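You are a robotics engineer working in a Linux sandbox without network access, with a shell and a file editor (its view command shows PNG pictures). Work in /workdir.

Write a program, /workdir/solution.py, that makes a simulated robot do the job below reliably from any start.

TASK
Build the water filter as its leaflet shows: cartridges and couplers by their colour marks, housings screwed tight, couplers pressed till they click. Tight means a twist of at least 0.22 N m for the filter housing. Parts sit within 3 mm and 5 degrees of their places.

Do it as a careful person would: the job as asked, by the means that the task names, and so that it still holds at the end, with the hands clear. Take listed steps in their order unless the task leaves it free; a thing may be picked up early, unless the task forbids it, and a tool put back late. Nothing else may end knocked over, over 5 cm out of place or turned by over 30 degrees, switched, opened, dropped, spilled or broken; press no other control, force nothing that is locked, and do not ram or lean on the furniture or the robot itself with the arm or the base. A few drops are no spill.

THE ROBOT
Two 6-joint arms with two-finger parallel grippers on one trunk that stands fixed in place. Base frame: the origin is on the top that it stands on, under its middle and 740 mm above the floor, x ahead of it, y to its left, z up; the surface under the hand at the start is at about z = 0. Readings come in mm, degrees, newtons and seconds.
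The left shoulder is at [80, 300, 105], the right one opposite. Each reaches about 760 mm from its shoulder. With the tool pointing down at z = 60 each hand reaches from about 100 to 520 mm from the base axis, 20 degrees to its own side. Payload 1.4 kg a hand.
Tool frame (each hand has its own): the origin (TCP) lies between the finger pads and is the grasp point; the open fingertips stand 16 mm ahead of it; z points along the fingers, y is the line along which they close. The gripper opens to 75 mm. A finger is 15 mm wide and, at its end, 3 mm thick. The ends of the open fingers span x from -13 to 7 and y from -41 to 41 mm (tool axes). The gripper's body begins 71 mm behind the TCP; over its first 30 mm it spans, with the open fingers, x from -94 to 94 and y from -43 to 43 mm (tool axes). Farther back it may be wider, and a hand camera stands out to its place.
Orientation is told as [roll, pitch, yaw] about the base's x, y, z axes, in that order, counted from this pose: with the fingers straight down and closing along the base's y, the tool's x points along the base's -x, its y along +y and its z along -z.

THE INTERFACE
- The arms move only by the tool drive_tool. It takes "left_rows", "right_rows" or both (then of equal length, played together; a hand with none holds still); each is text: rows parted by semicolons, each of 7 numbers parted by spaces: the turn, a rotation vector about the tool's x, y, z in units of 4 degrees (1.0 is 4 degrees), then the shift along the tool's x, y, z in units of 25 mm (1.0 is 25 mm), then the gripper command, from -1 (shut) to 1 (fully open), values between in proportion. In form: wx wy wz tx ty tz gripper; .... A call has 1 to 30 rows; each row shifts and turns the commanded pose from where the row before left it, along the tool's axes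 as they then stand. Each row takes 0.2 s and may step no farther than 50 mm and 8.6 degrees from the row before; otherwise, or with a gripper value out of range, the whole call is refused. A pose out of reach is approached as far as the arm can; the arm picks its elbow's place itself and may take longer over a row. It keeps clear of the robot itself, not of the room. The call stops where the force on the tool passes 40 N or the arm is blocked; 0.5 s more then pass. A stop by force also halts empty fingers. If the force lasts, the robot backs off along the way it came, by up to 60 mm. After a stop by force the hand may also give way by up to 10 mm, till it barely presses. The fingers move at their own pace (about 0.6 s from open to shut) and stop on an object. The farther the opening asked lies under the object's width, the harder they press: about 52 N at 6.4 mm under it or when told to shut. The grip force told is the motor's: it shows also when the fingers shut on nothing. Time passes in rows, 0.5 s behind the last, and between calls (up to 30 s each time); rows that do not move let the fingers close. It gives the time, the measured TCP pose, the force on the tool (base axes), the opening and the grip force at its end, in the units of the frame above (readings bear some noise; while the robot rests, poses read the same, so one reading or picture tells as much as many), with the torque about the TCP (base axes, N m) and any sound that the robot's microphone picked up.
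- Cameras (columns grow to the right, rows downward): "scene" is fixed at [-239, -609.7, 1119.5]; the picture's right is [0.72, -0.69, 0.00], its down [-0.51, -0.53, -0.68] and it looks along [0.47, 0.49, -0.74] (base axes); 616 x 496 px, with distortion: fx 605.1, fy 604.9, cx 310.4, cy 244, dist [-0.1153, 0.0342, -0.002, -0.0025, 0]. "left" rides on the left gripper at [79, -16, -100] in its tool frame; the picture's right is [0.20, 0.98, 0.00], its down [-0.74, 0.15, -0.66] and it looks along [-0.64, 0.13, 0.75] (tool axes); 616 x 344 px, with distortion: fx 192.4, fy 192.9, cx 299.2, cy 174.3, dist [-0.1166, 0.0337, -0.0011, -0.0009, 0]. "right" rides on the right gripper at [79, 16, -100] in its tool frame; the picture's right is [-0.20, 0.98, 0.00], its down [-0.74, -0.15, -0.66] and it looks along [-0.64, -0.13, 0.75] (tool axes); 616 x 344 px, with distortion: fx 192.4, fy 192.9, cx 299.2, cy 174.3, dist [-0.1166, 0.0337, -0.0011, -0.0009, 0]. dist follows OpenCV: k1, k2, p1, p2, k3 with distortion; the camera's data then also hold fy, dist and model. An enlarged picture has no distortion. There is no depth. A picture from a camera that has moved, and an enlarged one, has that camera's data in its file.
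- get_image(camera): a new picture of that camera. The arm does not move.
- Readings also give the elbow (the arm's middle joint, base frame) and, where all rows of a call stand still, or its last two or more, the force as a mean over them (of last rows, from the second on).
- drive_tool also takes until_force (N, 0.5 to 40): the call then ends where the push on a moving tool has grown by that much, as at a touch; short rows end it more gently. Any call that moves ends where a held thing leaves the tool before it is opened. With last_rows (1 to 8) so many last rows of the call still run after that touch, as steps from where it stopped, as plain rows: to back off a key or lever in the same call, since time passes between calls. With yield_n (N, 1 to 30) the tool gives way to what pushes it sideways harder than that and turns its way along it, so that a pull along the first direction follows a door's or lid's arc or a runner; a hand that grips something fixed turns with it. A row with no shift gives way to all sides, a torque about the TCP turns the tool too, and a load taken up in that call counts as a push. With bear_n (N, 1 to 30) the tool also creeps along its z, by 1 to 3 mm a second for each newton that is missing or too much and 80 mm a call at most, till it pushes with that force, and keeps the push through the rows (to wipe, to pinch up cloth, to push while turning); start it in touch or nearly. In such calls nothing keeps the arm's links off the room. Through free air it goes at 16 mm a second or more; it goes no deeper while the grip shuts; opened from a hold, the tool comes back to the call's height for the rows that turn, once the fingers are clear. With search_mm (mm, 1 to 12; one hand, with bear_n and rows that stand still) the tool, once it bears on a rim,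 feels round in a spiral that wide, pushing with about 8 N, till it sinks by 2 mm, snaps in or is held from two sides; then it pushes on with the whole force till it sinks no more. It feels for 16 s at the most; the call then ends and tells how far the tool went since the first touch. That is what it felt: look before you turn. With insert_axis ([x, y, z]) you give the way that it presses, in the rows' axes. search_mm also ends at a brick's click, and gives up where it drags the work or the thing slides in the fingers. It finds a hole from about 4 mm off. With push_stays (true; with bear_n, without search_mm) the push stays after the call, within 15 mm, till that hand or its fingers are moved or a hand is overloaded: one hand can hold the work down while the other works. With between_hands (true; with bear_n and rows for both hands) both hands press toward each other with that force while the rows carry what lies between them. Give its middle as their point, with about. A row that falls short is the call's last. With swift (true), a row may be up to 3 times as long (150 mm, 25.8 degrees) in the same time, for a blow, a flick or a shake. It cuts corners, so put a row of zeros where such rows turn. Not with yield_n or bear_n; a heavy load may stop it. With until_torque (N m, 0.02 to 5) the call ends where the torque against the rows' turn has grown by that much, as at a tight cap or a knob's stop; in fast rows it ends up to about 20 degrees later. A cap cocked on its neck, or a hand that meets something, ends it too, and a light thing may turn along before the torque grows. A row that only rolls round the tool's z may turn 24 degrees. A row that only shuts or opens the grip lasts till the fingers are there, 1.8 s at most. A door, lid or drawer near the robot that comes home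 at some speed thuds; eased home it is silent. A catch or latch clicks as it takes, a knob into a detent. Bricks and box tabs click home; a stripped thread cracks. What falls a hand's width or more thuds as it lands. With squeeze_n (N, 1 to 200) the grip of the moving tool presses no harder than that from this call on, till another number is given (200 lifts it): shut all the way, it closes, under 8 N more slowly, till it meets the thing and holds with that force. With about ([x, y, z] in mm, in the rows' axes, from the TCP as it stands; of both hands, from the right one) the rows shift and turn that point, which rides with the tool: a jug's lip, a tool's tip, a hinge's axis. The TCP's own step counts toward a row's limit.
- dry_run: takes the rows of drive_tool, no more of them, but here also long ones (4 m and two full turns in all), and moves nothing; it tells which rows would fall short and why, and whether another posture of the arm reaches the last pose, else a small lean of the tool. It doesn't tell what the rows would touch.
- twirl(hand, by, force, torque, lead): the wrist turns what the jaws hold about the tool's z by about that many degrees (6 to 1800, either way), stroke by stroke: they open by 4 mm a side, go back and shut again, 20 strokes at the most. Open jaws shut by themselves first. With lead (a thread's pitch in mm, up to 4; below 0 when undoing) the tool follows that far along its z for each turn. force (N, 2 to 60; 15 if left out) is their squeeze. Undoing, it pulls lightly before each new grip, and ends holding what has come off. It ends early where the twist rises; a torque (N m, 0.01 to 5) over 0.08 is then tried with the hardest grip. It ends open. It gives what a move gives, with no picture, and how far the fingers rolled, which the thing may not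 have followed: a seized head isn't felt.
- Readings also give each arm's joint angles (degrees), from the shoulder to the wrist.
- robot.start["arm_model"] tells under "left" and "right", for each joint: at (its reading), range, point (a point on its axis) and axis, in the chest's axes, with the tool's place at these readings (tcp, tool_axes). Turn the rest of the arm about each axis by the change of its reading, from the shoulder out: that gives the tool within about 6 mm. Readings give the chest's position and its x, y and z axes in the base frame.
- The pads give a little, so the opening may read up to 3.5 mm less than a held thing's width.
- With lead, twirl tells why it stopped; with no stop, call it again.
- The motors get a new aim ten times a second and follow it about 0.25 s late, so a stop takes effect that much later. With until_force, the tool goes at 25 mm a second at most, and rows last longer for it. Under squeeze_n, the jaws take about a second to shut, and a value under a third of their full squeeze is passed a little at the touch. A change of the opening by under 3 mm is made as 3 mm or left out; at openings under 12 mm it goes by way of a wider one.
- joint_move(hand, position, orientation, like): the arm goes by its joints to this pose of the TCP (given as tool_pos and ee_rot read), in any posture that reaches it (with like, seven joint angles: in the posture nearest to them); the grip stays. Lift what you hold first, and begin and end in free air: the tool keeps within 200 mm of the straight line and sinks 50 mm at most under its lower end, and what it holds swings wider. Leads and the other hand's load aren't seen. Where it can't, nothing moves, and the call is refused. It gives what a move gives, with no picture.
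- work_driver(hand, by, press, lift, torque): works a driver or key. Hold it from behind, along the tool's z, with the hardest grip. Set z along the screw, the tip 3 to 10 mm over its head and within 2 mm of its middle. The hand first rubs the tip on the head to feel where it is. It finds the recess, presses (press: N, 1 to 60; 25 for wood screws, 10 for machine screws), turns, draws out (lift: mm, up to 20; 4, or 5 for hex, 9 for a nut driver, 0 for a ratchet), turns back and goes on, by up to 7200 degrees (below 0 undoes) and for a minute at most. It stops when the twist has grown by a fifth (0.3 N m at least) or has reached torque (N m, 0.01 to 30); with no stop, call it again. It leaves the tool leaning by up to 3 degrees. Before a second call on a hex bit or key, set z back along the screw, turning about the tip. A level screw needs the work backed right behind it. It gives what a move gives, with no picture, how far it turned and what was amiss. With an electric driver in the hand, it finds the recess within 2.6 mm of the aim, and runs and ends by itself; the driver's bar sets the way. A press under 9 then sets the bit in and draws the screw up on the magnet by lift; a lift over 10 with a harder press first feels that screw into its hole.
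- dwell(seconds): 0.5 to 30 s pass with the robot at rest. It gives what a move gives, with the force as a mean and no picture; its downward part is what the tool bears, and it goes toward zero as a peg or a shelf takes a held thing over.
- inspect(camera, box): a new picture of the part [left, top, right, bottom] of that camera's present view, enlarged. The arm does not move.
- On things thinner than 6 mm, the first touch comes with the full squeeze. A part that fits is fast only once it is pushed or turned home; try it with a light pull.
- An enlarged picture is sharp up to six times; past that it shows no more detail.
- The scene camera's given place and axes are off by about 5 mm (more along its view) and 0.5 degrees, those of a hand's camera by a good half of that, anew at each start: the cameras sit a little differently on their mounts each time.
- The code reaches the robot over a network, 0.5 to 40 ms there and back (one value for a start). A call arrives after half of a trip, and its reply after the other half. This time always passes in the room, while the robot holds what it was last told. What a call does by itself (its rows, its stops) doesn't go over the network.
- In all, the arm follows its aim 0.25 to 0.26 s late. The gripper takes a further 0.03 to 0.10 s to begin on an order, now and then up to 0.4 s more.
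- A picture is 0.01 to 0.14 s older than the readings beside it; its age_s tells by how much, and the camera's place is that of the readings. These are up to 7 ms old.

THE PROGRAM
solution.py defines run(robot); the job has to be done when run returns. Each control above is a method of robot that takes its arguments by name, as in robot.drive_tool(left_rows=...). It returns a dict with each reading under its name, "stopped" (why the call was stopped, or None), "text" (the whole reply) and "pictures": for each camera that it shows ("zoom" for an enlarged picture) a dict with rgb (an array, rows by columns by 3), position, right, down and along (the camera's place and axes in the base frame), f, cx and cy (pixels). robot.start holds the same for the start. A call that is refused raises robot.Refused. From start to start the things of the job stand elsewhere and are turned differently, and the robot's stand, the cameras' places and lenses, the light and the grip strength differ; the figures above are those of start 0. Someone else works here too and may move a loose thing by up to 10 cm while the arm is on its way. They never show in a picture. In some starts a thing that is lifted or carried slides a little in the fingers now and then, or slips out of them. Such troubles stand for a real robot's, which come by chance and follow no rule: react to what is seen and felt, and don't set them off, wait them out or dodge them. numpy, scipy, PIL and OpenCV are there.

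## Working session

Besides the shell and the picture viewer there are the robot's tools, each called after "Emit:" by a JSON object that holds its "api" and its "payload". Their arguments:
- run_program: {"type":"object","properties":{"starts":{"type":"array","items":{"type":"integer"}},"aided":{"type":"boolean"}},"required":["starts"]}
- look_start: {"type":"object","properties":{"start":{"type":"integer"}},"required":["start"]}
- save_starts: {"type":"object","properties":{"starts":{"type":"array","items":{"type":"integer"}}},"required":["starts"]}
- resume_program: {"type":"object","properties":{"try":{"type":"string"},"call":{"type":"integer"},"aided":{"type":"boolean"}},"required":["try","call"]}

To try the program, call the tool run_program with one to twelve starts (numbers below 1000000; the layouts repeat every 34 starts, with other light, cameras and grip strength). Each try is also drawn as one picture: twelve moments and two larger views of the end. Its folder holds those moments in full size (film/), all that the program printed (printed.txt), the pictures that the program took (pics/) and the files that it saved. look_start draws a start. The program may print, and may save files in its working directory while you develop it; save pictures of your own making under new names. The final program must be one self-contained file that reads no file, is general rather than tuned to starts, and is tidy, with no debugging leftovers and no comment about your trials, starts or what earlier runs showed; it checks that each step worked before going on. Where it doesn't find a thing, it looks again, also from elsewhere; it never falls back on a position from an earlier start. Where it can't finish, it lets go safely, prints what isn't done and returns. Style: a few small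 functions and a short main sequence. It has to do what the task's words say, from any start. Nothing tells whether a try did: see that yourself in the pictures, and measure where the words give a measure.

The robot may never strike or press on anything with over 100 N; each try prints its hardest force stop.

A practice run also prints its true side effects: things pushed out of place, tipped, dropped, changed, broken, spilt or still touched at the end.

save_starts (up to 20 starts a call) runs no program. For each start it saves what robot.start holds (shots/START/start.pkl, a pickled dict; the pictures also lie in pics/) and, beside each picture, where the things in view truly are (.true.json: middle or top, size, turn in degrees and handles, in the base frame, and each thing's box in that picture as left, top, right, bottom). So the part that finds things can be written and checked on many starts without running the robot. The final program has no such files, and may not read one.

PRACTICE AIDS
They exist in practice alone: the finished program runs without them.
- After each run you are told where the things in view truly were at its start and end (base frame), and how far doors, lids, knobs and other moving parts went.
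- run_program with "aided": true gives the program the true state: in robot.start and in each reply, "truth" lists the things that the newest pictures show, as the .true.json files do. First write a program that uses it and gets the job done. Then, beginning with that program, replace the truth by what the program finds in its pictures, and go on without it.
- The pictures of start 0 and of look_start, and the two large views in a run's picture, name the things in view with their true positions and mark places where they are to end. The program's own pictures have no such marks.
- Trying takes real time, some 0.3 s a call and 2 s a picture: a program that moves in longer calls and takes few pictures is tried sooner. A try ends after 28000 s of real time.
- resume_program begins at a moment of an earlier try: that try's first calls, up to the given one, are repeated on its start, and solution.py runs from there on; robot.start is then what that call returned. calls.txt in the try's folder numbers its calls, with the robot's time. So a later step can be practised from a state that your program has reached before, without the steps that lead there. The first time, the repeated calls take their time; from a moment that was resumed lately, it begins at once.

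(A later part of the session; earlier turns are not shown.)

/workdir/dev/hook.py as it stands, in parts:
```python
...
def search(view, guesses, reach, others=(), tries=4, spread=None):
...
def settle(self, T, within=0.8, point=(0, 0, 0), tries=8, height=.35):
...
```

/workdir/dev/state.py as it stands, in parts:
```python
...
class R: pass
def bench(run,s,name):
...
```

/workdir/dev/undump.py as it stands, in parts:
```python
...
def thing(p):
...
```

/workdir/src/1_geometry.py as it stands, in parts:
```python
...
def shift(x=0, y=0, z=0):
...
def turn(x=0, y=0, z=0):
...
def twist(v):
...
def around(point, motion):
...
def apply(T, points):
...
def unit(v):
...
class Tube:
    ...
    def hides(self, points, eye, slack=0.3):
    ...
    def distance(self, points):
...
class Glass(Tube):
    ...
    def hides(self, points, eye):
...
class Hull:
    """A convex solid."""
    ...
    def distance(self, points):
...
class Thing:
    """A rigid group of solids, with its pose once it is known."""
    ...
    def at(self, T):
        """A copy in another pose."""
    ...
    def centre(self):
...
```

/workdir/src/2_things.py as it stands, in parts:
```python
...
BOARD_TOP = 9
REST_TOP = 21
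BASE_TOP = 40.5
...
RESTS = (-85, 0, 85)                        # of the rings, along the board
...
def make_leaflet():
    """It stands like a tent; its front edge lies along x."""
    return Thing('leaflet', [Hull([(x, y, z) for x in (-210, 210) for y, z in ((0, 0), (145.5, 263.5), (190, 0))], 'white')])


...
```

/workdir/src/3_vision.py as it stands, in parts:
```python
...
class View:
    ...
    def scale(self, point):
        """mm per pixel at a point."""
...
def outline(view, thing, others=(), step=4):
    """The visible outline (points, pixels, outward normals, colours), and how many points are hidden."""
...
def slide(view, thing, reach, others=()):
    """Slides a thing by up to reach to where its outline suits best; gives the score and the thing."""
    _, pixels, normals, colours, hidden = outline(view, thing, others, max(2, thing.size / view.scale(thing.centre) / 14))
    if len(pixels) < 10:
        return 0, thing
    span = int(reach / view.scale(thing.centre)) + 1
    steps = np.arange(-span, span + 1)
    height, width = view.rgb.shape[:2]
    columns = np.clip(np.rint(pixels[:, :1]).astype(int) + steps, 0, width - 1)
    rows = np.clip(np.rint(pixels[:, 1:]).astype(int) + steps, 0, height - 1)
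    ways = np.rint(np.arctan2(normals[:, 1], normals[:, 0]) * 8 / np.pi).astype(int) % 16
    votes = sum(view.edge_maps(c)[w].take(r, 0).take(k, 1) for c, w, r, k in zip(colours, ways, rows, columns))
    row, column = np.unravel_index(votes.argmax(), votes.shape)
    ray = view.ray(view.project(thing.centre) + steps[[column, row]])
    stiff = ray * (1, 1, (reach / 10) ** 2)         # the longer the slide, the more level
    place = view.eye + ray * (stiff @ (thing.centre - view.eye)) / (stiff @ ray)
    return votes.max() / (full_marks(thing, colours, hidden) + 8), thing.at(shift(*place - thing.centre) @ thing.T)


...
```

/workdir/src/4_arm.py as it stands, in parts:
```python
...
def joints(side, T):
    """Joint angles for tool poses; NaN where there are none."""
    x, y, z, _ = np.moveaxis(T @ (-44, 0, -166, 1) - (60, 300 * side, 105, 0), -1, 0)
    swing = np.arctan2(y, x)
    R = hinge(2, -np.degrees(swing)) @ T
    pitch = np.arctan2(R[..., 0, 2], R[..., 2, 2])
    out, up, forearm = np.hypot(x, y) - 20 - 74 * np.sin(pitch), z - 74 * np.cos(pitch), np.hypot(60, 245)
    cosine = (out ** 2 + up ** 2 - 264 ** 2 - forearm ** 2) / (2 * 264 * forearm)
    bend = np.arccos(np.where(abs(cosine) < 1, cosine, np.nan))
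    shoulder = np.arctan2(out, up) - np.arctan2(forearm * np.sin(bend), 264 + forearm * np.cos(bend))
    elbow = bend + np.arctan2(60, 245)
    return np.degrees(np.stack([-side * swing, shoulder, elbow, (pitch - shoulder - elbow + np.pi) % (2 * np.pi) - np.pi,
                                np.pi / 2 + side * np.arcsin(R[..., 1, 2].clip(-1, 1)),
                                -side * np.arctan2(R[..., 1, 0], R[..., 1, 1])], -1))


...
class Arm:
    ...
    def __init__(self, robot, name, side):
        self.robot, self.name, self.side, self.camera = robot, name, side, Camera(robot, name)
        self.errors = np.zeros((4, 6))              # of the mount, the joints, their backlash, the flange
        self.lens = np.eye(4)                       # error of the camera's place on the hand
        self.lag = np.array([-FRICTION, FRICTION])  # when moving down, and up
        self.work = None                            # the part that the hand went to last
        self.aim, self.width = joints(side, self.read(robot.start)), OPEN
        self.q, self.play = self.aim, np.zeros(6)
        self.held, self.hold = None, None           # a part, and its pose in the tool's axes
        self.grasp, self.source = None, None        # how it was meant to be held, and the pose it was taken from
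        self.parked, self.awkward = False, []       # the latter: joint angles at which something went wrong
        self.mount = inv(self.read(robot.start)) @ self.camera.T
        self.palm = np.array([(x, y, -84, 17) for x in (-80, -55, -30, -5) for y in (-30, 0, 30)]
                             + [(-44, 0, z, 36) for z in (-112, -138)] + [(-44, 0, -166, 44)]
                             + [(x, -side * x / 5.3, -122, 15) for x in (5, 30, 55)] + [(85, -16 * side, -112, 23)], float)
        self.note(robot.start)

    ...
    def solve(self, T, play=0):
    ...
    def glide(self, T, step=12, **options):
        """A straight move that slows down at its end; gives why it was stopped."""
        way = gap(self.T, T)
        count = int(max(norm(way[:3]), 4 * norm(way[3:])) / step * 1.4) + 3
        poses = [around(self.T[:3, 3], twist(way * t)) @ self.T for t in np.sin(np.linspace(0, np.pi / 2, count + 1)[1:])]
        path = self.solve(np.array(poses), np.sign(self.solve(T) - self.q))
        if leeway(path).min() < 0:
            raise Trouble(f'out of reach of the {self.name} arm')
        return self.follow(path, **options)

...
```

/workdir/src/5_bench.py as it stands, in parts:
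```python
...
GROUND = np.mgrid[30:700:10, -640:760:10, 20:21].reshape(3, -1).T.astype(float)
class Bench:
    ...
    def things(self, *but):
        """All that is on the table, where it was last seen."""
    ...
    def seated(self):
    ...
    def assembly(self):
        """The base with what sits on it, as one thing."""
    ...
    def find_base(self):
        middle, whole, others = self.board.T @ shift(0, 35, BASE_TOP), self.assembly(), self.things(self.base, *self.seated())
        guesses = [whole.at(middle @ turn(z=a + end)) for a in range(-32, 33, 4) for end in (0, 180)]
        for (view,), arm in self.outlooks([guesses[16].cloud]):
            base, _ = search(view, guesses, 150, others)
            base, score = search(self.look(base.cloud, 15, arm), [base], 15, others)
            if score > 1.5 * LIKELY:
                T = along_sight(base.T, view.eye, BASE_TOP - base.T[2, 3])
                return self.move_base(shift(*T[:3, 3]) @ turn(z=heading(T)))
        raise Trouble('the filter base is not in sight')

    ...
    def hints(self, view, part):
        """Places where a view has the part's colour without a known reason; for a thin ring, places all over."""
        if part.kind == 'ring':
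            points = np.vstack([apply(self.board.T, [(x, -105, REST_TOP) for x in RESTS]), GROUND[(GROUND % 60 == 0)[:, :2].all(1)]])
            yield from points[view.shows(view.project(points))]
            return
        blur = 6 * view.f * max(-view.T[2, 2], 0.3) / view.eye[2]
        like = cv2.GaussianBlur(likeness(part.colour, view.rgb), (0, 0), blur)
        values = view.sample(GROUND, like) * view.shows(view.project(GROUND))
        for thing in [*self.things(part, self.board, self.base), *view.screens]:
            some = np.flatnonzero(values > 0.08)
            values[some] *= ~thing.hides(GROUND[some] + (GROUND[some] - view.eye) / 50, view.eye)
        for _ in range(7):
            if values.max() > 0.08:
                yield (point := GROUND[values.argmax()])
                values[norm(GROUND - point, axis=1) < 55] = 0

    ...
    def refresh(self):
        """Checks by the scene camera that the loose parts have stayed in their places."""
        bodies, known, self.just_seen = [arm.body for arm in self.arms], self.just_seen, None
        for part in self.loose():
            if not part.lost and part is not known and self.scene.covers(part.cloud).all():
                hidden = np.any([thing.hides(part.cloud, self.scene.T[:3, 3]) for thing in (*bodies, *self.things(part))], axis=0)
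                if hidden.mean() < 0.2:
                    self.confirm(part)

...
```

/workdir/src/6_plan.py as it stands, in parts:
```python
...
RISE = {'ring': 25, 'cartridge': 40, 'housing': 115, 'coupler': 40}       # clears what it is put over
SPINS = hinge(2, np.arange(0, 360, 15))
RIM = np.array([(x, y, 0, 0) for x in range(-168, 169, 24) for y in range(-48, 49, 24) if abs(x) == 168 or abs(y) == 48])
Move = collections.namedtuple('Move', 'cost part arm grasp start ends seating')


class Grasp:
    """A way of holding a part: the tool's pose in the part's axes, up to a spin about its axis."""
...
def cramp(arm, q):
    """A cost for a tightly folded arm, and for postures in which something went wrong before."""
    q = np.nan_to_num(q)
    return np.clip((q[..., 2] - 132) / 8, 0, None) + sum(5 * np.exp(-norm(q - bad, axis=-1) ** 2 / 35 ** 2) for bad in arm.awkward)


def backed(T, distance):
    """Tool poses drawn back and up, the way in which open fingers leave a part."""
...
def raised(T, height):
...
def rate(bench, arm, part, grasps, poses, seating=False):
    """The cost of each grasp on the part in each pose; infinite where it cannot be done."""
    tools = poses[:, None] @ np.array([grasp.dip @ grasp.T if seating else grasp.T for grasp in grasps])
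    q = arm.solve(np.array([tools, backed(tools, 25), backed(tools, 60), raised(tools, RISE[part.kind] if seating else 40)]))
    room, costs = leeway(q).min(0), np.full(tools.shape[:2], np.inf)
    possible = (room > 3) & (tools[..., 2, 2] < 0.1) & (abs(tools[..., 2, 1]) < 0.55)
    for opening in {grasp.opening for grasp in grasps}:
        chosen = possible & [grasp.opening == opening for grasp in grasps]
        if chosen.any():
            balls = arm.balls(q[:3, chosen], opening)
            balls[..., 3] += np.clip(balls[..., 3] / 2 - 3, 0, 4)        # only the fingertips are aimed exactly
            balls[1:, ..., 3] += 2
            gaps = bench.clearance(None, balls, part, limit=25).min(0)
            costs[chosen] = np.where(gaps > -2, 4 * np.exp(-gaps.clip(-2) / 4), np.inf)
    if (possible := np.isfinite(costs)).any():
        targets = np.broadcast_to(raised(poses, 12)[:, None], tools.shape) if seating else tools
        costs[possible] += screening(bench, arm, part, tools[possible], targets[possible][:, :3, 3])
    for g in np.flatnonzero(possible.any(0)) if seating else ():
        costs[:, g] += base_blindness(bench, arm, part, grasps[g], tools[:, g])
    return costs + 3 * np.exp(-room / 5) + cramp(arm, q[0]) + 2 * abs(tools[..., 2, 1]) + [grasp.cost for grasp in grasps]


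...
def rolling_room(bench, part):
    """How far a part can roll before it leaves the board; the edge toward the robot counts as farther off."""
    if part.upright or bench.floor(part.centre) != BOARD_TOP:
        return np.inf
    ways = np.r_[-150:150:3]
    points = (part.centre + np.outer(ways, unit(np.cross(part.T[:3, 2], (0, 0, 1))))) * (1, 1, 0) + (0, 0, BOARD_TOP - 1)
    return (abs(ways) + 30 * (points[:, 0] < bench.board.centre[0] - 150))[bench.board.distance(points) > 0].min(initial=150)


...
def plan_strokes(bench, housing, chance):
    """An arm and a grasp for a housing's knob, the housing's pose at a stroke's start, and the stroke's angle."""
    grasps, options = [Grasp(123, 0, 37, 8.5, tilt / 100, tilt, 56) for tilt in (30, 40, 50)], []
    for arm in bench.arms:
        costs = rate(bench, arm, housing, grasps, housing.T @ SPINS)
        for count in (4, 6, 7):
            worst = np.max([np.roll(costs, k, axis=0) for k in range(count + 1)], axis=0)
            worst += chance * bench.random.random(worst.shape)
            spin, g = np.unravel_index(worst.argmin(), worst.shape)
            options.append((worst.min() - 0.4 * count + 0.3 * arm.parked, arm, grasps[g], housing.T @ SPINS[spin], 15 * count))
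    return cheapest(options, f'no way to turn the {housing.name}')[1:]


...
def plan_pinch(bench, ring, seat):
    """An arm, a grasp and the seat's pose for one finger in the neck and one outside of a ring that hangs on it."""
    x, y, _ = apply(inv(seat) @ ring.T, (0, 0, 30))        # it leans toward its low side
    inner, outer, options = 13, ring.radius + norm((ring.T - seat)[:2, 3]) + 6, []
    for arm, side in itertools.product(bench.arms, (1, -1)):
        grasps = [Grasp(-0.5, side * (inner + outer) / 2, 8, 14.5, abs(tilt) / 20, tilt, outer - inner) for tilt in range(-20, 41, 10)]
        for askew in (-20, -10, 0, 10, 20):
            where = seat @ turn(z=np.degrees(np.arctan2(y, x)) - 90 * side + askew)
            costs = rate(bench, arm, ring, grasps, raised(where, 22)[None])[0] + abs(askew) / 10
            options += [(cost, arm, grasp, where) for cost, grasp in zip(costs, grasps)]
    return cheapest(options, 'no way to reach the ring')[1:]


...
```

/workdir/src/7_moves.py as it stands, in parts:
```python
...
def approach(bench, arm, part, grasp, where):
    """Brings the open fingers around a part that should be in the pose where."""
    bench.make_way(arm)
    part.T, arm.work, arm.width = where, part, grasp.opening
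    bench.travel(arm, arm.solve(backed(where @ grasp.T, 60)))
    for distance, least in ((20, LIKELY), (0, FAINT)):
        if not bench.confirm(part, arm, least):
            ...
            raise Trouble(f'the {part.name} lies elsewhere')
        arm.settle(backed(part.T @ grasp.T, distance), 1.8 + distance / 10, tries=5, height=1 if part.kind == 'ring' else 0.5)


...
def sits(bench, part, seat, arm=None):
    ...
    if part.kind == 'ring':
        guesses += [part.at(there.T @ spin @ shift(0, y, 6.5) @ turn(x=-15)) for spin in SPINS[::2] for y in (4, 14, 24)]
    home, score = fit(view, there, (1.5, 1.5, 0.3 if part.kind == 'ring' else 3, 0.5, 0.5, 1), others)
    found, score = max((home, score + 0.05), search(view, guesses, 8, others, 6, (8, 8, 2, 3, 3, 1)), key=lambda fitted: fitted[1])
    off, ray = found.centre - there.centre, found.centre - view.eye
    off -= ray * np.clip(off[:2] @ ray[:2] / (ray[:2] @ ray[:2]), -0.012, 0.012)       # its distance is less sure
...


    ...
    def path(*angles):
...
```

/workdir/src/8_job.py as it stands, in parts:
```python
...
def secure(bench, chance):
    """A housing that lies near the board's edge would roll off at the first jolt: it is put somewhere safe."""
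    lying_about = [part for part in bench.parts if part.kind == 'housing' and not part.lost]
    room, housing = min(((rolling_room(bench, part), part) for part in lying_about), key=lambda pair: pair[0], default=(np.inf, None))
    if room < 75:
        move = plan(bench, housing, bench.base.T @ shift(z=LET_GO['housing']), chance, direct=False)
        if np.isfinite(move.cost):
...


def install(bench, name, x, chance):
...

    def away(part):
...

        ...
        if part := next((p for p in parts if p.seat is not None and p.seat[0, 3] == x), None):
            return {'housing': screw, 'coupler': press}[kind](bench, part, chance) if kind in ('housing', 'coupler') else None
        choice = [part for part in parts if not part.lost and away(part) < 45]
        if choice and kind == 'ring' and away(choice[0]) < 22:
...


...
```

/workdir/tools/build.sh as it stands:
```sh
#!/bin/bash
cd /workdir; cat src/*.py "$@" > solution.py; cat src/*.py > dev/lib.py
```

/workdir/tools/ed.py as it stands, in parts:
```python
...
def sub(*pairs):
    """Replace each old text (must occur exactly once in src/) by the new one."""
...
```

```bash
cd /workdir; python - <<'E'
import sys; sys.path.insert(0,'tools')
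from ed import *
sub(
"""    return Thing('leaflet', [Hull([(x, y, z) for x in (-210, 210) for y, z in ((0, 0), (145.5, 263.5), (190, 0))], 'white')])
""","""    profile = (0, 0), (145.5, 263.5), (190, 0)
    return Thing('leaflet', [Hull([(x, y, z) for x in (-210, 210) for y, z in profile], 'white')])
""",
"""    _, pixels, normals, colours, hidden = outline(view, thing, others, max(2, thing.size / view.scale(thing.centre) / 14))
""","""    scale = view.scale(thing.centre)
    _, pixels, normals, colours, hidden = outline(view, thing, others, max(2, thing.size / scale / 14))
""",
"""    span = int(reach / view.scale(thing.centre)) + 1
""","""    span = int(reach / scale) + 1
""",
"""    return np.degrees(np.stack([-side * swing, shoulder, elbow, (pitch - shoulder - elbow + np.pi) % (2 * np.pi) - np.pi,
                                np.pi / 2 + side * np.arcsin(R[..., 1, 2].clip(-1, 1)),
                                -side * np.arctan2(R[..., 1, 0], R[..., 1, 1])], -1))
""","""    wrist = ((pitch - shoulder - elbow + np.pi) % (2 * np.pi) - np.pi,
             np.pi / 2 + side * np.arcsin(R[..., 1, 2].clip(-1, 1)), -side * np.arctan2(R[..., 1, 0], R[..., 1, 1]))
    return np.degrees(np.stack([-side * swing, shoulder, elbow, *wrist], -1))
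""",
"""                             + [(x, -side * x / 5.3, -122, 15) for x in (5, 30, 55)] + [(85, -16 * side, -112, 23)], float)
""","""                             + [(x, -side * x / 5.3, -122, 15) for x in (5, 30, 55)] + [(85, -16 * side, -112, 23)])
""",
"""        poses = [around(self.T[:3, 3], twist(way * t)) @ self.T for t in np.sin(np.linspace(0, np.pi / 2, count + 1)[1:])]
""","""        shares = np.sin(np.linspace(0, np.pi / 2, count + 1)[1:])
        poses = [around(self.T[:3, 3], twist(way * share)) @ self.T for share in shares]
""",
"""        middle, whole, others = self.board.T @ shift(0, 35, BASE_TOP), self.assembly(), self.things(self.base, *self.seated())
""","""        middle, whole = self.board.T @ shift(0, 35, BASE_TOP), self.assembly()
        others = self.things(self.base, *self.seated())
""",
"""            points = np.vstack([apply(self.board.T, [(x, -105, REST_TOP) for x in RESTS]), GROUND[(GROUND % 60 == 0)[:, :2].all(1)]])
""","""            rests = apply(self.board.T, [(x, -105, REST_TOP) for x in RESTS])
            points = np.vstack([rests, GROUND[(GROUND % 60 == 0)[:, :2].all(1)]])
""",
"""                hidden = np.any([thing.hides(part.cloud, self.scene.T[:3, 3]) for thing in (*bodies, *self.things(part))], axis=0)
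                if hidden.mean() < 0.2:
""","""                hidden = [thing.hides(part.cloud, self.scene.T[:3, 3]) for thing in (*bodies, *self.things(part))]
                if np.any(hidden, axis=0).mean() < 0.2:
""",
"""RIM = np.array([(x, y, 0, 0) for x in range(-168, 169, 24) for y in range(-48, 49, 24) if abs(x) == 168 or abs(y) == 48])
""","""RIM = np.array([(x, y, 0, 0) for x in range(-168, 169, 24) for y in range(-48, 49, 24)
                if abs(x) == 168 or abs(y) == 48])
""",
"""    return np.clip((q[..., 2] - 132) / 8, 0, None) + sum(5 * np.exp(-norm(q - bad, axis=-1) ** 2 / 35 ** 2) for bad in arm.awkward)
""","""    folded = np.clip((q[..., 2] - 132) / 8, 0, None)
    return folded + sum(5 * np.exp(-norm(q - bad, axis=-1) ** 2 / 35 ** 2) for bad in arm.awkward)
""",
"""    q = arm.solve(np.array([tools, backed(tools, 25), backed(tools, 60), raised(tools, RISE[part.kind] if seating else 40)]))
""","""    lifted = raised(tools, RISE[part.kind] if seating else 40)
    q = arm.solve(np.array([tools, backed(tools, 25), backed(tools, 60), lifted]))
""",
"""    return costs + 3 * np.exp(-room / 5) + cramp(arm, q[0]) + 2 * abs(tools[..., 2, 1]) + [grasp.cost for grasp in grasps]
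""","""    costs += 3 * np.exp(-room / 5) + cramp(arm, q[0]) + 2 * abs(tools[..., 2, 1])
    return costs + [grasp.cost for grasp in grasps]
""",
"""    points = (part.centre + np.outer(ways, unit(np.cross(part.T[:3, 2], (0, 0, 1))))) * (1, 1, 0) + (0, 0, BOARD_TOP - 1)
    return (abs(ways) + 30 * (points[:, 0] < bench.board.centre[0] - 150))[bench.board.distance(points) > 0].min(initial=150)
""","""    points = np.r_[part.centre[:2], BOARD_TOP - 1] + np.outer(ways, unit(np.cross(part.T[:3, 2], (0, 0, 1))))
    lengths = abs(ways) + 30 * (points[:, 0] < bench.board.centre[0] - 150)
    return lengths[bench.board.distance(points) > 0].min(initial=150)
""",
"""            options.append((worst.min() - 0.4 * count + 0.3 * arm.parked, arm, grasps[g], housing.T @ SPINS[spin], 15 * count))
""","""            cost = worst.min() - 0.4 * count + 0.3 * arm.parked
            options.append((cost, arm, grasps[g], housing.T @ SPINS[spin], 15 * count))
""",
"""        grasps = [Grasp(-0.5, side * (inner + outer) / 2, 8, 14.5, abs(tilt) / 20, tilt, outer - inner) for tilt in range(-20, 41, 10)]
""","""        grasps = [Grasp(-0.5, side * (inner + outer) / 2, 8, 14.5, abs(tilt) / 20, tilt, outer - inner)
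                  for tilt in range(-20, 41, 10)]
""",
"""        arm.settle(backed(part.T @ grasp.T, distance), 1.8 + distance / 10, tries=5, height=1 if part.kind == 'ring' else 0.5)
""","""        goal = backed(part.T @ grasp.T, distance)
        arm.settle(goal, 1.8 + distance / 10, tries=5, height=1 if part.kind == 'ring' else 0.5)
""",
"""        guesses += [part.at(there.T @ spin @ shift(0, y, 6.5) @ turn(x=-15)) for spin in SPINS[::2] for y in (4, 14, 24)]
""","""        hanging = [shift(0, y, 6.5) @ turn(x=-15) for y in (4, 14, 24)]
        guesses += [part.at(there.T @ spin @ T) for spin in SPINS[::2] for T in hanging]
""",
"""    found, score = max((home, score + 0.05), search(view, guesses, 8, others, 6, (8, 8, 2, 3, 3, 1)), key=lambda fitted: fitted[1])
""","""    elsewhere = search(view, guesses, 8, others, 6, (8, 8, 2, 3, 3, 1))
    found, score = max((home, score + 0.05), elsewhere, key=lambda fitted: fitted[1])
""",
"""    lying_about = [part for part in bench.parts if part.kind == 'housing' and not part.lost]
    room, housing = min(((rolling_room(bench, part), part) for part in lying_about), key=lambda pair: pair[0], default=(np.inf, None))
    if room < 75:
""","""    housings = [part for part in bench.parts if part.kind == 'housing' and not part.lost]
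    housing = min(housings, key=lambda part: rolling_room(bench, part), default=None)
    if housing and rolling_room(bench, housing) < 75:
""",
"""            return {'housing': screw, 'coupler': press}[kind](bench, part, chance) if kind in ('housing', 'coupler') else None
""","""            fasten = {'housing': screw, 'coupler': press}.get(kind)
            return fasten(bench, part, chance) if fasten else None
""")
E
tools/build.sh dev/hook.py; awk 'length>120' src/*.py; cd dev; OMP_NUM_THREADS=1 python world2.py 044_2 | cut -c1-420; cd ..; ls runs | sed 's/.*start//' | sort -nu | tr '\n' ' '
```

```text
2 22s SEC45:r95/-70.0(7)L350,-410 l14/0.0(8) | l16/0.0(8) | l14/0.0(8) | l84/20.0(1) | l84/20.0(1) | l60/20.0(2) | r68/-70.0(4) S90 | l124/-60.0(6) S90 | r91/100.0(6)L335,-215 r95/-70.0(2) S90 | l46/-90.0(8)L245,460 l51/50.0(2) Pl35 | l12/-110.0(25)L245,460 l51/50.0(3) Pr35 | 
0 1 2 3 4 5 6 7 8 9 11 12 13 14 15 16 17 18 19 20 21 22 23 24 25 26 27 28 30 31 33 38 41 42 45 46 47 50 60 61 62 63 64 65 66 67 69 71 74 75 89 91 98 100 101 
```

Emit:
{"api": "run_program", "payload": {"starts": [78,102,104,107,111,114,115,116,118,120,130,133]}}

```text
start 78: the simulator could not run this start; take another

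start 102: the program ran to its end; ended at 2109 s after 1203 calls; force stops 0; side effects: none; picture: runs/057_start102/film.png
truly, at the start (base frame, mm): filter base middle [404.0, 110.0, 38.0], turned -90.0 degrees; seal ring middle [274.0, 195.0, 23.0], turned -90.0 degrees; sediment cartridge middle [443.0, 359.0, 57.0], turned -32.0 degrees; seal ring middle [274.0, 110.0, 23.0], turned -90.0 degrees; carbon cartridge middle [521.0, 465.0, 57.0], turned 94.0 degrees; seal ring middle [274.0, 25.0, 23.0], turned -90.0 degrees; resin cartridge middle [248.0, 354.0, 57.0], turned 28.0 degrees; filter housing middle [555.0, -185.0, 35.0], turned 71.0 degrees; filter housing middle [406.0, -246.0, 38.0], turned 65.0 degrees; filter housing middle [319.0, -135.0, 74.0], turned -90.0 degrees; inlet coupler middle [246.0, -72.0, 22.0], turned 65.0 degrees; outlet coupler middle [241.0, 289.0, 22.0], turned 88.0 degrees; water filter board middle [379.0, 110.0, 12.0], turned -90.0 degrees; water filter leaflet middle [649.0, 110.0, 133.0], turned -90.0 degrees; new impeller middle [239.0, -670.0, 13.0], turned -90.0 degrees
truly, at the end (base frame, mm): filter base middle [404.0, 110.0, 38.0], turned -90.0 degrees; seal ring middle [405.0, 25.0, 42.0], turned 62.0 degrees; sediment cartridge middle [404.0, 195.0, 89.0], turned -62.0 degrees; seal ring middle [405.0, 110.0, 42.0], turned 58.0 degrees; carbon cartridge middle [404.0, 110.0, 89.0], turned 49.0 degrees; resin cartridge middle [404.0, 25.0, 89.0], turned -65.0 degrees; filter housing middle [404.0, 25.0, 108.0], turned -64.0 degrees; filter housing middle [404.0, 195.0, 108.0], turned -87.0 degrees; filter housing middle [404.0, 110.0, 108.0], turned -82.0 degrees; inlet coupler middle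 [404.0, 258.0, 72.0], turned -102.0 degrees; outlet coupler middle [404.0, -38.0, 72.0], turned 158.0 degrees

start 104: the program ran to its end; ended at 1968 s after 1136 calls; force stops 0; side effects: none; picture: runs/057_start104/film.png
truly, at the start (base frame, mm): filter base middle [404.0, 110.0, 38.0], turned -90.0 degrees; seal ring middle [274.0, 195.0, 23.0], turned -90.0 degrees; sediment cartridge middle [347.0, 357.0, 57.0], turned -16.0 degrees; seal ring middle [274.0, 110.0, 23.0], turned -90.0 degrees; carbon cartridge middle [423.0, 432.0, 57.0], turned 21.0 degrees; seal ring middle [274.0, 25.0, 23.0], turned -90.0 degrees; resin cartridge middle [223.0, 386.0, 57.0], turned 98.0 degrees; filter housing middle [486.0, -152.0, 38.0], turned 36.0 degrees; filter housing middle [406.0, -260.0, 38.0], turned 64.0 degrees; filter housing middle [317.0, -156.0, 38.0], turned 100.0 degrees; inlet coupler middle [223.0, -46.0, 21.0], turned -64.0 degrees; outlet coupler middle [191.0, 259.0, 14.0], turned -131.0 degrees; water filter board middle [379.0, 110.0, 12.0], turned -90.0 degrees; water filter leaflet middle [652.0, 123.0, 133.0], turned -90.0 degrees; new impeller middle [239.0, -670.0, 13.0], turned -90.0 degrees
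truly, at the end (base frame, mm): filter base middle [404.0, 111.0, 38.0], turned -90.0 degrees; sediment cartridge middle [404.0, 196.0, 89.0], turned -46.0 degrees; seal ring middle [404.0, 196.0, 42.0], turned -99.0 degrees; carbon cartridge middle [403.0, 111.0, 89.0], turned -25.0 degrees; seal ring middle [404.0, 24.0, 42.0], turned -151.0 degrees; resin cartridge middle [403.0, 26.0, 89.0], turned 7.0 degrees; filter housing middle [404.0, 196.0, 108.0], turned 159.0 degrees; filter housing middle [404.0, 111.0, 108.0], turned -173.0 degrees; filter housing middle [403.0, 26.0, 108.0], turned -89.0 degrees; inlet coupler middle [404.0, 259.0, 72.0], turned 136.0 degrees; outlet coupler middle [403.0, -37.0, 72.0], turned 167.0 degrees

start 107: the program ran to its end; ended at 1985 s after 1133 calls; force stops 0; side effects: none; picture: runs/057_start107/film.png
truly, at the start (base frame, mm): filter base middle [394.0, 0.0, 38.0], turned -89.0 degrees; seal ring middle [263.0, 83.0, 23.0], turned -89.0 degrees; sediment cartridge middle [409.0, 289.0, 57.0], turned 151.0 degrees; seal ring middle [264.0, -2.0, 23.0], turned -89.0 degrees; carbon cartridge middle [488.0, 360.0, 57.0], turned -172.0 degrees; seal ring middle [266.0, -87.0, 23.0], turned -89.0 degrees; resin cartridge middle [254.0, 229.0, 57.0], turned -3.0 degrees; filter housing middle [507.0, -294.0, 37.0], turned 71.0 degrees; filter housing middle [398.0, -354.0, 38.0], turned 112.0 degrees; filter housing middle [298.0, -298.0, 38.0], turned -31.0 degrees; inlet coupler middle [167.0, -200.0, 12.0], turned 153.0 degrees; outlet coupler middle [220.0, 134.0, 21.0], turned -106.0 degrees; water filter board middle [369.0, 0.0, 12.0], turned -89.0 degrees; water filter leaflet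 middle [651.0, -8.0, 133.0], turned -91.0 degrees
truly, at the end (base frame, mm): filter base middle [394.0, 0.0, 38.0], turned -89.0 degrees; sediment cartridge middle [394.0, 85.0, 89.0], turned 138.0 degrees; seal ring middle [397.0, -84.0, 42.0], turned 121.0 degrees; carbon cartridge middle [394.0, 0.0, 89.0], turned 147.0 degrees; seal ring middle [395.0, 2.0, 42.0], turned 121.0 degrees; resin cartridge middle [396.0, -85.0, 89.0], turned -108.0 degrees; filter housing middle [396.0, -85.0, 108.0], turned -180.0 degrees; filter housing middle [394.0, 0.0, 108.0], turned -55.0 degrees; filter housing middle [393.0, 85.0, 108.0], turned 125.0 degrees; inlet coupler middle [392.0, 148.0, 72.0], turned -80.0 degrees; outlet coupler middle [397.0, -148.0, 72.0], turned -159.0 degrees

start 111: the program ran to its end; ended at 2032 s after 1145 calls; force stops 0; side effects: none; picture: runs/057_start111/film.png
truly, at the start (base frame, mm): filter base middle [373.0, 52.0, 38.0], turned -94.0 degrees; seal ring middle [274.0, 145.0, 23.0], turned -90.0 degrees; sediment cartridge middle [385.0, 338.0, 57.0], turned -113.0 degrees; seal ring middle [274.0, 60.0, 23.0], turned -90.0 degrees; carbon cartridge middle [514.0, 390.0, 57.0], turned -178.0 degrees; seal ring middle [274.0, -25.0, 23.0], turned -90.0 degrees; resin cartridge middle [280.0, 270.0, 57.0], turned -19.0 degrees; filter housing middle [459.0, -197.0, 38.0], turned -73.0 degrees; filter housing middle [340.0, -336.0, 38.0], turned -166.0 degrees; filter housing middle [326.0, -235.0, 38.0], turned -26.0 degrees; inlet coupler middle [215.0, -119.0, 22.0], turned -130.0 degrees; outlet coupler middle [181.0, 248.0, 12.0], turned 161.0 degrees; water filter board middle [379.0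, 60.0, 12.0], turned -90.0 degrees; water filter leaflet middle [649.0, 60.0, 133.0], turned -90.0 degrees
truly, at the end (base frame, mm): filter base middle [373.0, 51.0, 38.0], turned -94.0 degrees; seal ring middle [374.0, 51.0, 42.0], turned -138.0 degrees; sediment cartridge middle [379.0, 136.0, 89.0], turned -131.0 degrees; carbon cartridge middle [374.0, 51.0, 89.0], turned 103.0 degrees; seal ring middle [369.0, -33.0, 42.0], turned -32.0 degrees; resin cartridge middle [368.0, -34.0, 89.0], turned -82.0 degrees; filter housing middle [378.0, 136.0, 108.0], turned 122.0 degrees; filter housing middle [373.0, 51.0, 108.0], turned -117.0 degrees; filter housing middle [368.0, -34.0, 108.0], turned -101.0 degrees; inlet coupler middle [382.0, 199.0, 72.0], turned 134.0 degrees; outlet coupler middle [364.0, -97.0, 72.0], turned 171.0 degrees

start 114: the program ran to its end; ended at 1823 s after 1045 calls; force stops 0; side effects: none; picture: runs/057_start114/film.png
truly, at the start (base frame, mm): filter base middle [396.0, -118.0, 38.0], turned 96.0 degrees; seal ring middle [274.0, -5.0, 23.0], turned -90.0 degrees; sediment cartridge middle [429.0, 154.0, 57.0], turned -124.0 degrees; seal ring middle [274.0, -90.0, 23.0], turned -90.0 degrees; carbon cartridge middle [521.0, 241.0, 57.0], turned -55.0 degrees; seal ring middle [274.0, -175.0, 23.0], turned -90.0 degrees; resin cartridge middle [325.0, 203.0, 57.0], turned -179.0 degrees; filter housing middle [489.0, -335.0, 74.0], turned -90.0 degrees; filter housing middle [393.0, -372.0, 38.0], turned 102.0 degrees; filter housing middle [235.0, -357.0, 37.0], turned 172.0 degrees; inlet coupler middle [188.0, -307.0, 12.0], turned -137.0 degrees; outlet coupler middle [161.0, 106.0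, 12.0], turned 24.0 degrees; water filter board middle [379.0, -90.0, 12.0], turned -90.0 degrees; water filter leaflet middle [649.0, -90.0, 133.0], turned -90.0 degrees
truly, at the end (base frame, mm): filter base middle [396.0, -118.0, 38.0], turned 96.0 degrees; seal ring middle [387.0, -32.0, 42.0], turned 126.0 degrees; sediment cartridge middle [405.0, -202.0, 89.0], turned -164.0 degrees; carbon cartridge middle [395.0, -118.0, 89.0], turned -93.0 degrees; seal ring middle [396.0, -117.0, 42.0], turned 117.0 degrees; resin cartridge middle [386.0, -34.0, 89.0], turned 164.0 degrees; filter housing middle [396.0, -118.0, 108.0], turned -29.0 degrees; filter housing middle [387.0, -33.0, 108.0], turned -90.0 degrees; filter housing middle [405.0, -202.0, 108.0], turned -149.0 degrees; inlet coupler middle [412.0, -265.0, 72.0], turned -29.0 degrees; outlet coupler middle [380.0, 29.0, 72.0], turned 116.0 degrees

start 115: the program ran to its end; ended at 2179 s after 1254 calls; force stops 0; side effects: none; picture: runs/057_start115/film.png
truly, at the start (base frame, mm): filter base middle [377.0, 39.0, 38.0], turned -89.0 degrees; seal ring middle [246.0, 123.0, 23.0], turned -89.0 degrees; sediment cartridge middle [357.0, 362.0, 57.0], turned 19.0 degrees; seal ring middle [247.0, 38.0, 23.0], turned -89.0 degrees; carbon cartridge middle [479.0, 380.0, 57.0], turned 92.0 degrees; seal ring middle [248.0, -47.0, 23.0], turned -89.0 degrees; resin cartridge middle [243.0, 322.0, 57.0], turned -57.0 degrees; filter housing middle [406.0, -200.0, 38.0], turned 7.0 degrees; filter housing middle [380.0, -276.0, 74.0], turned -89.0 degrees; filter housing middle [294.0, -206.0, 74.0], turned -89.0 degrees; inlet coupler middle [155.0, -61.0,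 12.0], turned 104.0 degrees; outlet coupler middle [275.0, 249.0, 22.0], turned -58.0 degrees; water filter board middle [352.0, 39.0, 12.0], turned -89.0 degrees; water filter leaflet middle [648.0, 60.0, 133.0], turned -90.0 degrees; new impeller middle [239.0, -720.0, 13.0], turned -90.0 degrees
truly, at the end (base frame, mm): filter base middle [377.0, 40.0, 38.0], turned -90.0 degrees; seal ring middle [378.0, 39.0, 42.0], turned -146.0 degrees; sediment cartridge middle [377.0, 125.0, 89.0], turned -7.0 degrees; seal ring middle [377.0, 124.0, 42.0], turned 61.0 degrees; carbon cartridge middle [376.0, 40.0, 89.0], turned 33.0 degrees; seal ring middle [378.0, -44.0, 42.0], turned 116.0 degrees; resin cartridge middle [377.0, -45.0, 89.0], turned -41.0 degrees; filter housing middle [378.0, -45.0, 108.0], turned -47.0 degrees; filter housing middle [377.0, 125.0, 108.0], turned -168.0 degrees; filter housing middle [377.0, 40.0, 108.0], turned -49.0 degrees; inlet coupler middle [376.0, 188.0, 72.0], turned 98.0 degrees; outlet coupler middle [378.0, -108.0, 72.0], turned -116.0 degrees

start 116: the program ran to its end; ended at 1939 s after 1108 calls; force stops 0; side effects: none; picture: runs/057_start116/film.png
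truly, at the start (base frame, mm): filter base middle [420.0, 46.0, 37.0], turned 83.0 degrees; seal ring middle [274.0, 95.0, 23.0], turned -90.0 degrees; sediment cartridge middle [416.0, 289.0, 57.0], turned 8.0 degrees; seal ring middle [274.0, 10.0, 23.0], turned -90.0 degrees; carbon cartridge middle [488.0, 400.0, 57.0], turned 124.0 degrees; seal ring middle [274.0, -75.0, 23.0], turned -90.0 degrees; resin cartridge middle [322.0, 303.0, 57.0], turned 147.0 degrees; filter housing middle [469.0, -198.0, 37.0], turned 62.0 degrees; filter housing middle [380.0, -351.0, 38.0], turned -144.0 degrees; filter housing middle [481.0, -281.0, 38.0], turned 62.0 degrees; inlet coupler middle [181.0, -100.0, 12.0], turned -146.0 degrees; outlet coupler middle [307.0, 161.0, 21.0], turned -56.0 degrees; water filter board middle [379.0, 10.0, 12.0], turned -90.0 degrees; water filter leaflet middle [649.0, 10.0, 133.0], turned -90.0 degrees
truly, at the end (base frame, mm): filter base middle [420.0, 47.0, 37.0], turned 83.0 degrees; seal ring middle [421.0, 46.0, 42.0], turned 67.0 degrees; sediment cartridge middle [409.0, -37.0, 88.0], turned -16.0 degrees; seal ring middle [432.0, 131.0, 41.0], turned 80.0 degrees; carbon cartridge middle [420.0, 47.0, 88.0], turned 75.0 degrees; seal ring middle [410.0, -37.0, 42.0], turned 115.0 degrees; resin cartridge middle [431.0, 132.0, 87.0], turned 110.0 degrees; filter housing middle [420.0, 47.0, 108.0], turned 76.0 degrees; filter housing middle [409.0, -37.0, 108.0], turned -110.0 degrees; filter housing middle [431.0, 131.0, 107.0], turned 34.0 degrees; inlet coupler middle [401.0, -100.0, 72.0], turned 31.0 degrees; outlet coupler middle [439.0, 194.0, 70.0], turned 133.0 degrees

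start 118: the program ran to its end; ended at 1761 s after 1011 calls; force stops 0; side effects: none; picture: runs/057_start118/film.png
truly, at the start (base frame, mm): filter base middle [386.0, -93.0, 38.0], turned -92.0 degrees; seal ring middle [259.0, -4.0, 23.0], turned -92.0 degrees; sediment cartridge middle [350.0, 150.0, 57.0], turned -147.0 degrees; seal ring middle [256.0, -89.0, 23.0], turned -92.0 degrees; carbon cartridge middle [497.0, 252.0, 57.0], turned 11.0 degrees; seal ring middle [253.0, -174.0, 23.0], turned -92.0 degrees; resin cartridge middle [234.0, 158.0, 57.0], turned 170.0 degrees; filter housing middle [422.0, -373.0, 38.0], turned 34.0 degrees; filter housing middle [383.0, -506.0, 37.0], turned -21.0 degrees; filter housing middle [279.0, -316.0, 38.0], turned -1.0 degrees; inlet coupler middle [208.0, -249.0, 21.0], turned -100.0 degrees; outlet coupler middle [199.0, 38.0, 21.0], turned 40.0 degrees; water filter board middle [361.0, -92.0, 12.0], turned -92.0 degrees; water filter leaflet middle [649.0, -90.0, 133.0], turned -90.0 degrees
truly, at the end (base frame, mm): filter base middle [386.0, -93.0, 38.0], turned -92.0 degrees; seal ring middle [384.0, -178.0, 42.0], turned 119.0 degrees; sediment cartridge middle [388.0, -8.0, 89.0], turned -133.0 degrees; seal ring middle [387.0, -93.0, 42.0], turned 120.0 degrees; carbon cartridge middle [385.0, -93.0, 89.0], turned -22.0 degrees; seal ring middle [390.0, -7.0, 42.0], turned 118.0 degrees; resin cartridge middle [382.0, -178.0, 89.0], turned 123.0 degrees; filter housing middle [382.0, -178.0, 108.0], turned 162.0 degrees; filter housing middle [386.0, -93.0, 108.0], turned -138.0 degrees; filter housing middle [389.0, -8.0, 108.0], turned -172.0 degrees; inlet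 coupler middle [391.0, 55.0, 72.0], turned -161.0 degrees; outlet coupler middle [380.0, -241.0, 72.0], turned -65.0 degrees

start 120: the program ran to its end; ended at 1608 s after 925 calls; force stops 0; side effects: none; picture: runs/057_start120/film.png
truly, at the start (base frame, mm): filter base middle [384.0, 111.0, 38.0], turned -97.0 degrees; seal ring middle [250.0, 185.0, 23.0], turned -91.0 degrees; sediment cartridge middle [339.0, 335.0, 57.0], turned 125.0 degrees; seal ring middle [248.0, 100.0, 23.0], turned -91.0 degrees; carbon cartridge middle [475.0, 467.0, 57.0], turned 8.0 degrees; seal ring middle [246.0, 15.0, 23.0], turned -91.0 degrees; resin cartridge middle [242.0, 330.0, 57.0], turned -136.0 degrees; filter housing middle [458.0, -149.0, 74.0], turned -91.0 degrees; filter housing middle [305.0, -226.0, 38.0], turned 156.0 degrees; filter housing middle [288.0, -146.0, 74.0], turned -91.0 degrees; inlet coupler middle [219.0, -97.0, 22.0], turned 32.0 degrees; outlet coupler middle [157.0, 263.0, 12.0], turned -146.0 degrees; water filter board middle [353.0, 98.0, 12.0], turned -91.0 degrees; water filter leaflet middle [645.0, 123.0, 133.0], turned -90.0 degrees; new impeller middle [239.0, -670.0, 13.0], turned -90.0 degrees
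truly, at the end (base frame, mm): filter base middle [384.0, 111.0, 38.0], turned -97.0 degrees; sediment cartridge middle [395.0, 195.0, 89.0], turned 103.0 degrees; carbon cartridge middle [385.0, 112.0, 89.0], turned -59.0 degrees; resin cartridge middle [373.0, 27.0, 89.0], turned 112.0 degrees; filter housing middle [396.0, 196.0, 108.0], turned -103.0 degrees; filter housing middle [373.0, 27.0, 108.0], turned -176.0 degrees; filter housing middle [384.0, 111.0, 108.0], turned -73.0 degrees; inlet coupler middle [404.0, 258.0, 72.0], turned 133.0 degrees; outlet coupler middle [157.0, 263.0, 12.0], turned -146.0 degrees

start 130: the program ran to its end; ended at 1889 s after 1043 calls; force stops 0; side effects: none; picture: runs/057_start130/film.png
truly, at the start (base frame, mm): filter base middle [385.0, 172.0, 38.0], turned -91.0 degrees; seal ring middle [257.0, 260.0, 23.0], turned -91.0 degrees; sediment cartridge middle [451.0, 399.0, 57.0], turned 66.0 degrees; seal ring middle [255.0, 175.0, 23.0], turned -91.0 degrees; carbon cartridge middle [512.0, 548.0, 57.0], turned 114.0 degrees; seal ring middle [253.0, 90.0, 23.0], turned -91.0 degrees; resin cartridge middle [236.0, 439.0, 57.0], turned -105.0 degrees; filter housing middle [508.0, -115.0, 38.0], turned 96.0 degrees; filter housing middle [400.0, -167.0, 38.0], turned -138.0 degrees; filter housing middle [302.0, -81.0, 38.0], turned 147.0 degrees; inlet coupler middle [227.0, 36.0, 22.0], turned 81.0 degrees; outlet coupler middle [215.0, 355.0, 22.0], turned 178.0 degrees; water filter board middle [360.0, 172.0, 12.0], turned -91.0 degrees; water filter leaflet middle [650.0, 145.0, 133.0], turned -90.0 degrees; new impeller middle [239.0, -620.0, 13.0], turned -90.0 degrees
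truly, at the end (base frame, mm): filter base middle [385.0, 172.0, 38.0], turned -91.0 degrees; seal ring middle [386.0, 172.0, 42.0], turned -122.0 degrees; sediment cartridge middle [387.0, 258.0, 89.0], turned 52.0 degrees; seal ring middle [388.0, 258.0, 42.0], turned -91.0 degrees; carbon cartridge middle [385.0, 172.0, 89.0], turned 68.0 degrees; seal ring middle [382.0, 88.0, 42.0], turned -119.0 degrees; resin cartridge middle [383.0, 87.0, 89.0], turned 177.0 degrees; filter housing middle [383.0, 87.0, 108.0], turned -140.0 degrees; filter housing middle [386.0, 257.0, 108.0], turned 106.0 degrees; filter housing middle [385.0, 172.0, 108.0], turned -144.0 degrees; inlet coupler middle [388.0, 320.0, 72.0], turned 154.0 degrees; outlet coupler middle [382.0, 24.0, 72.0], turned -161.0 degrees

start 133: the program ran to its end; ended at 2574 s after 1447 calls; force stops 0; side effects: none; picture: runs/057_start133/film.png
truly, at the start (base frame, mm): filter base middle [414.0, -2.0, 38.0], turned 104.0 degrees; seal ring middle [261.0, 88.0, 23.0], turned -91.0 degrees; sediment cartridge middle [341.0, 244.0, 57.0], turned -168.0 degrees; seal ring middle [260.0, 3.0, 23.0], turned -91.0 degrees; carbon cartridge middle [376.0, 369.0, 57.0], turned 114.0 degrees; seal ring middle [259.0, -82.0, 23.0], turned -91.0 degrees; resin cartridge middle [251.0, 267.0, 57.0], turned 103.0 degrees; filter housing middle [471.0, -245.0, 74.0], turned -91.0 degrees; filter housing middle [396.0, -378.0, 38.0], turned -79.0 degrees; filter housing middle [264.0, -266.0, 38.0], turned 63.0 degrees; inlet coupler middle [172.0, -198.0, 13.0], turned 115.0 degrees; outlet coupler middle [172.0, 136.0, 11.0], turned 148.0 degrees; water filter board middle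 [365.0, 1.0, 12.0], turned -91.0 degrees; water filter leaflet middle [649.0, 10.0, 133.0], turned -90.0 degrees
truly, at the end (base frame, mm): filter base middle [413.0, -2.0, 38.0], turned 104.0 degrees; sediment cartridge middle [433.0, -85.0, 89.0], turned 144.0 degrees; seal ring middle [394.0, 80.0, 42.0], turned -145.0 degrees; carbon cartridge middle [413.0, -2.0, 89.0], turned 67.0 degrees; resin cartridge middle [392.0, 80.0, 89.0], turned 53.0 degrees; filter housing middle [413.0, -2.0, 108.0], turned -62.0 degrees; filter housing middle [434.0, -85.0, 108.0], turned -131.0 degrees; filter housing middle [393.0, 80.0, 108.0], turned -98.0 degrees; inlet coupler middle [449.0, -146.0, 72.0], turned -91.0 degrees; outlet coupler middle [378.0, 141.0, 72.0], turned 126.0 degrees
```

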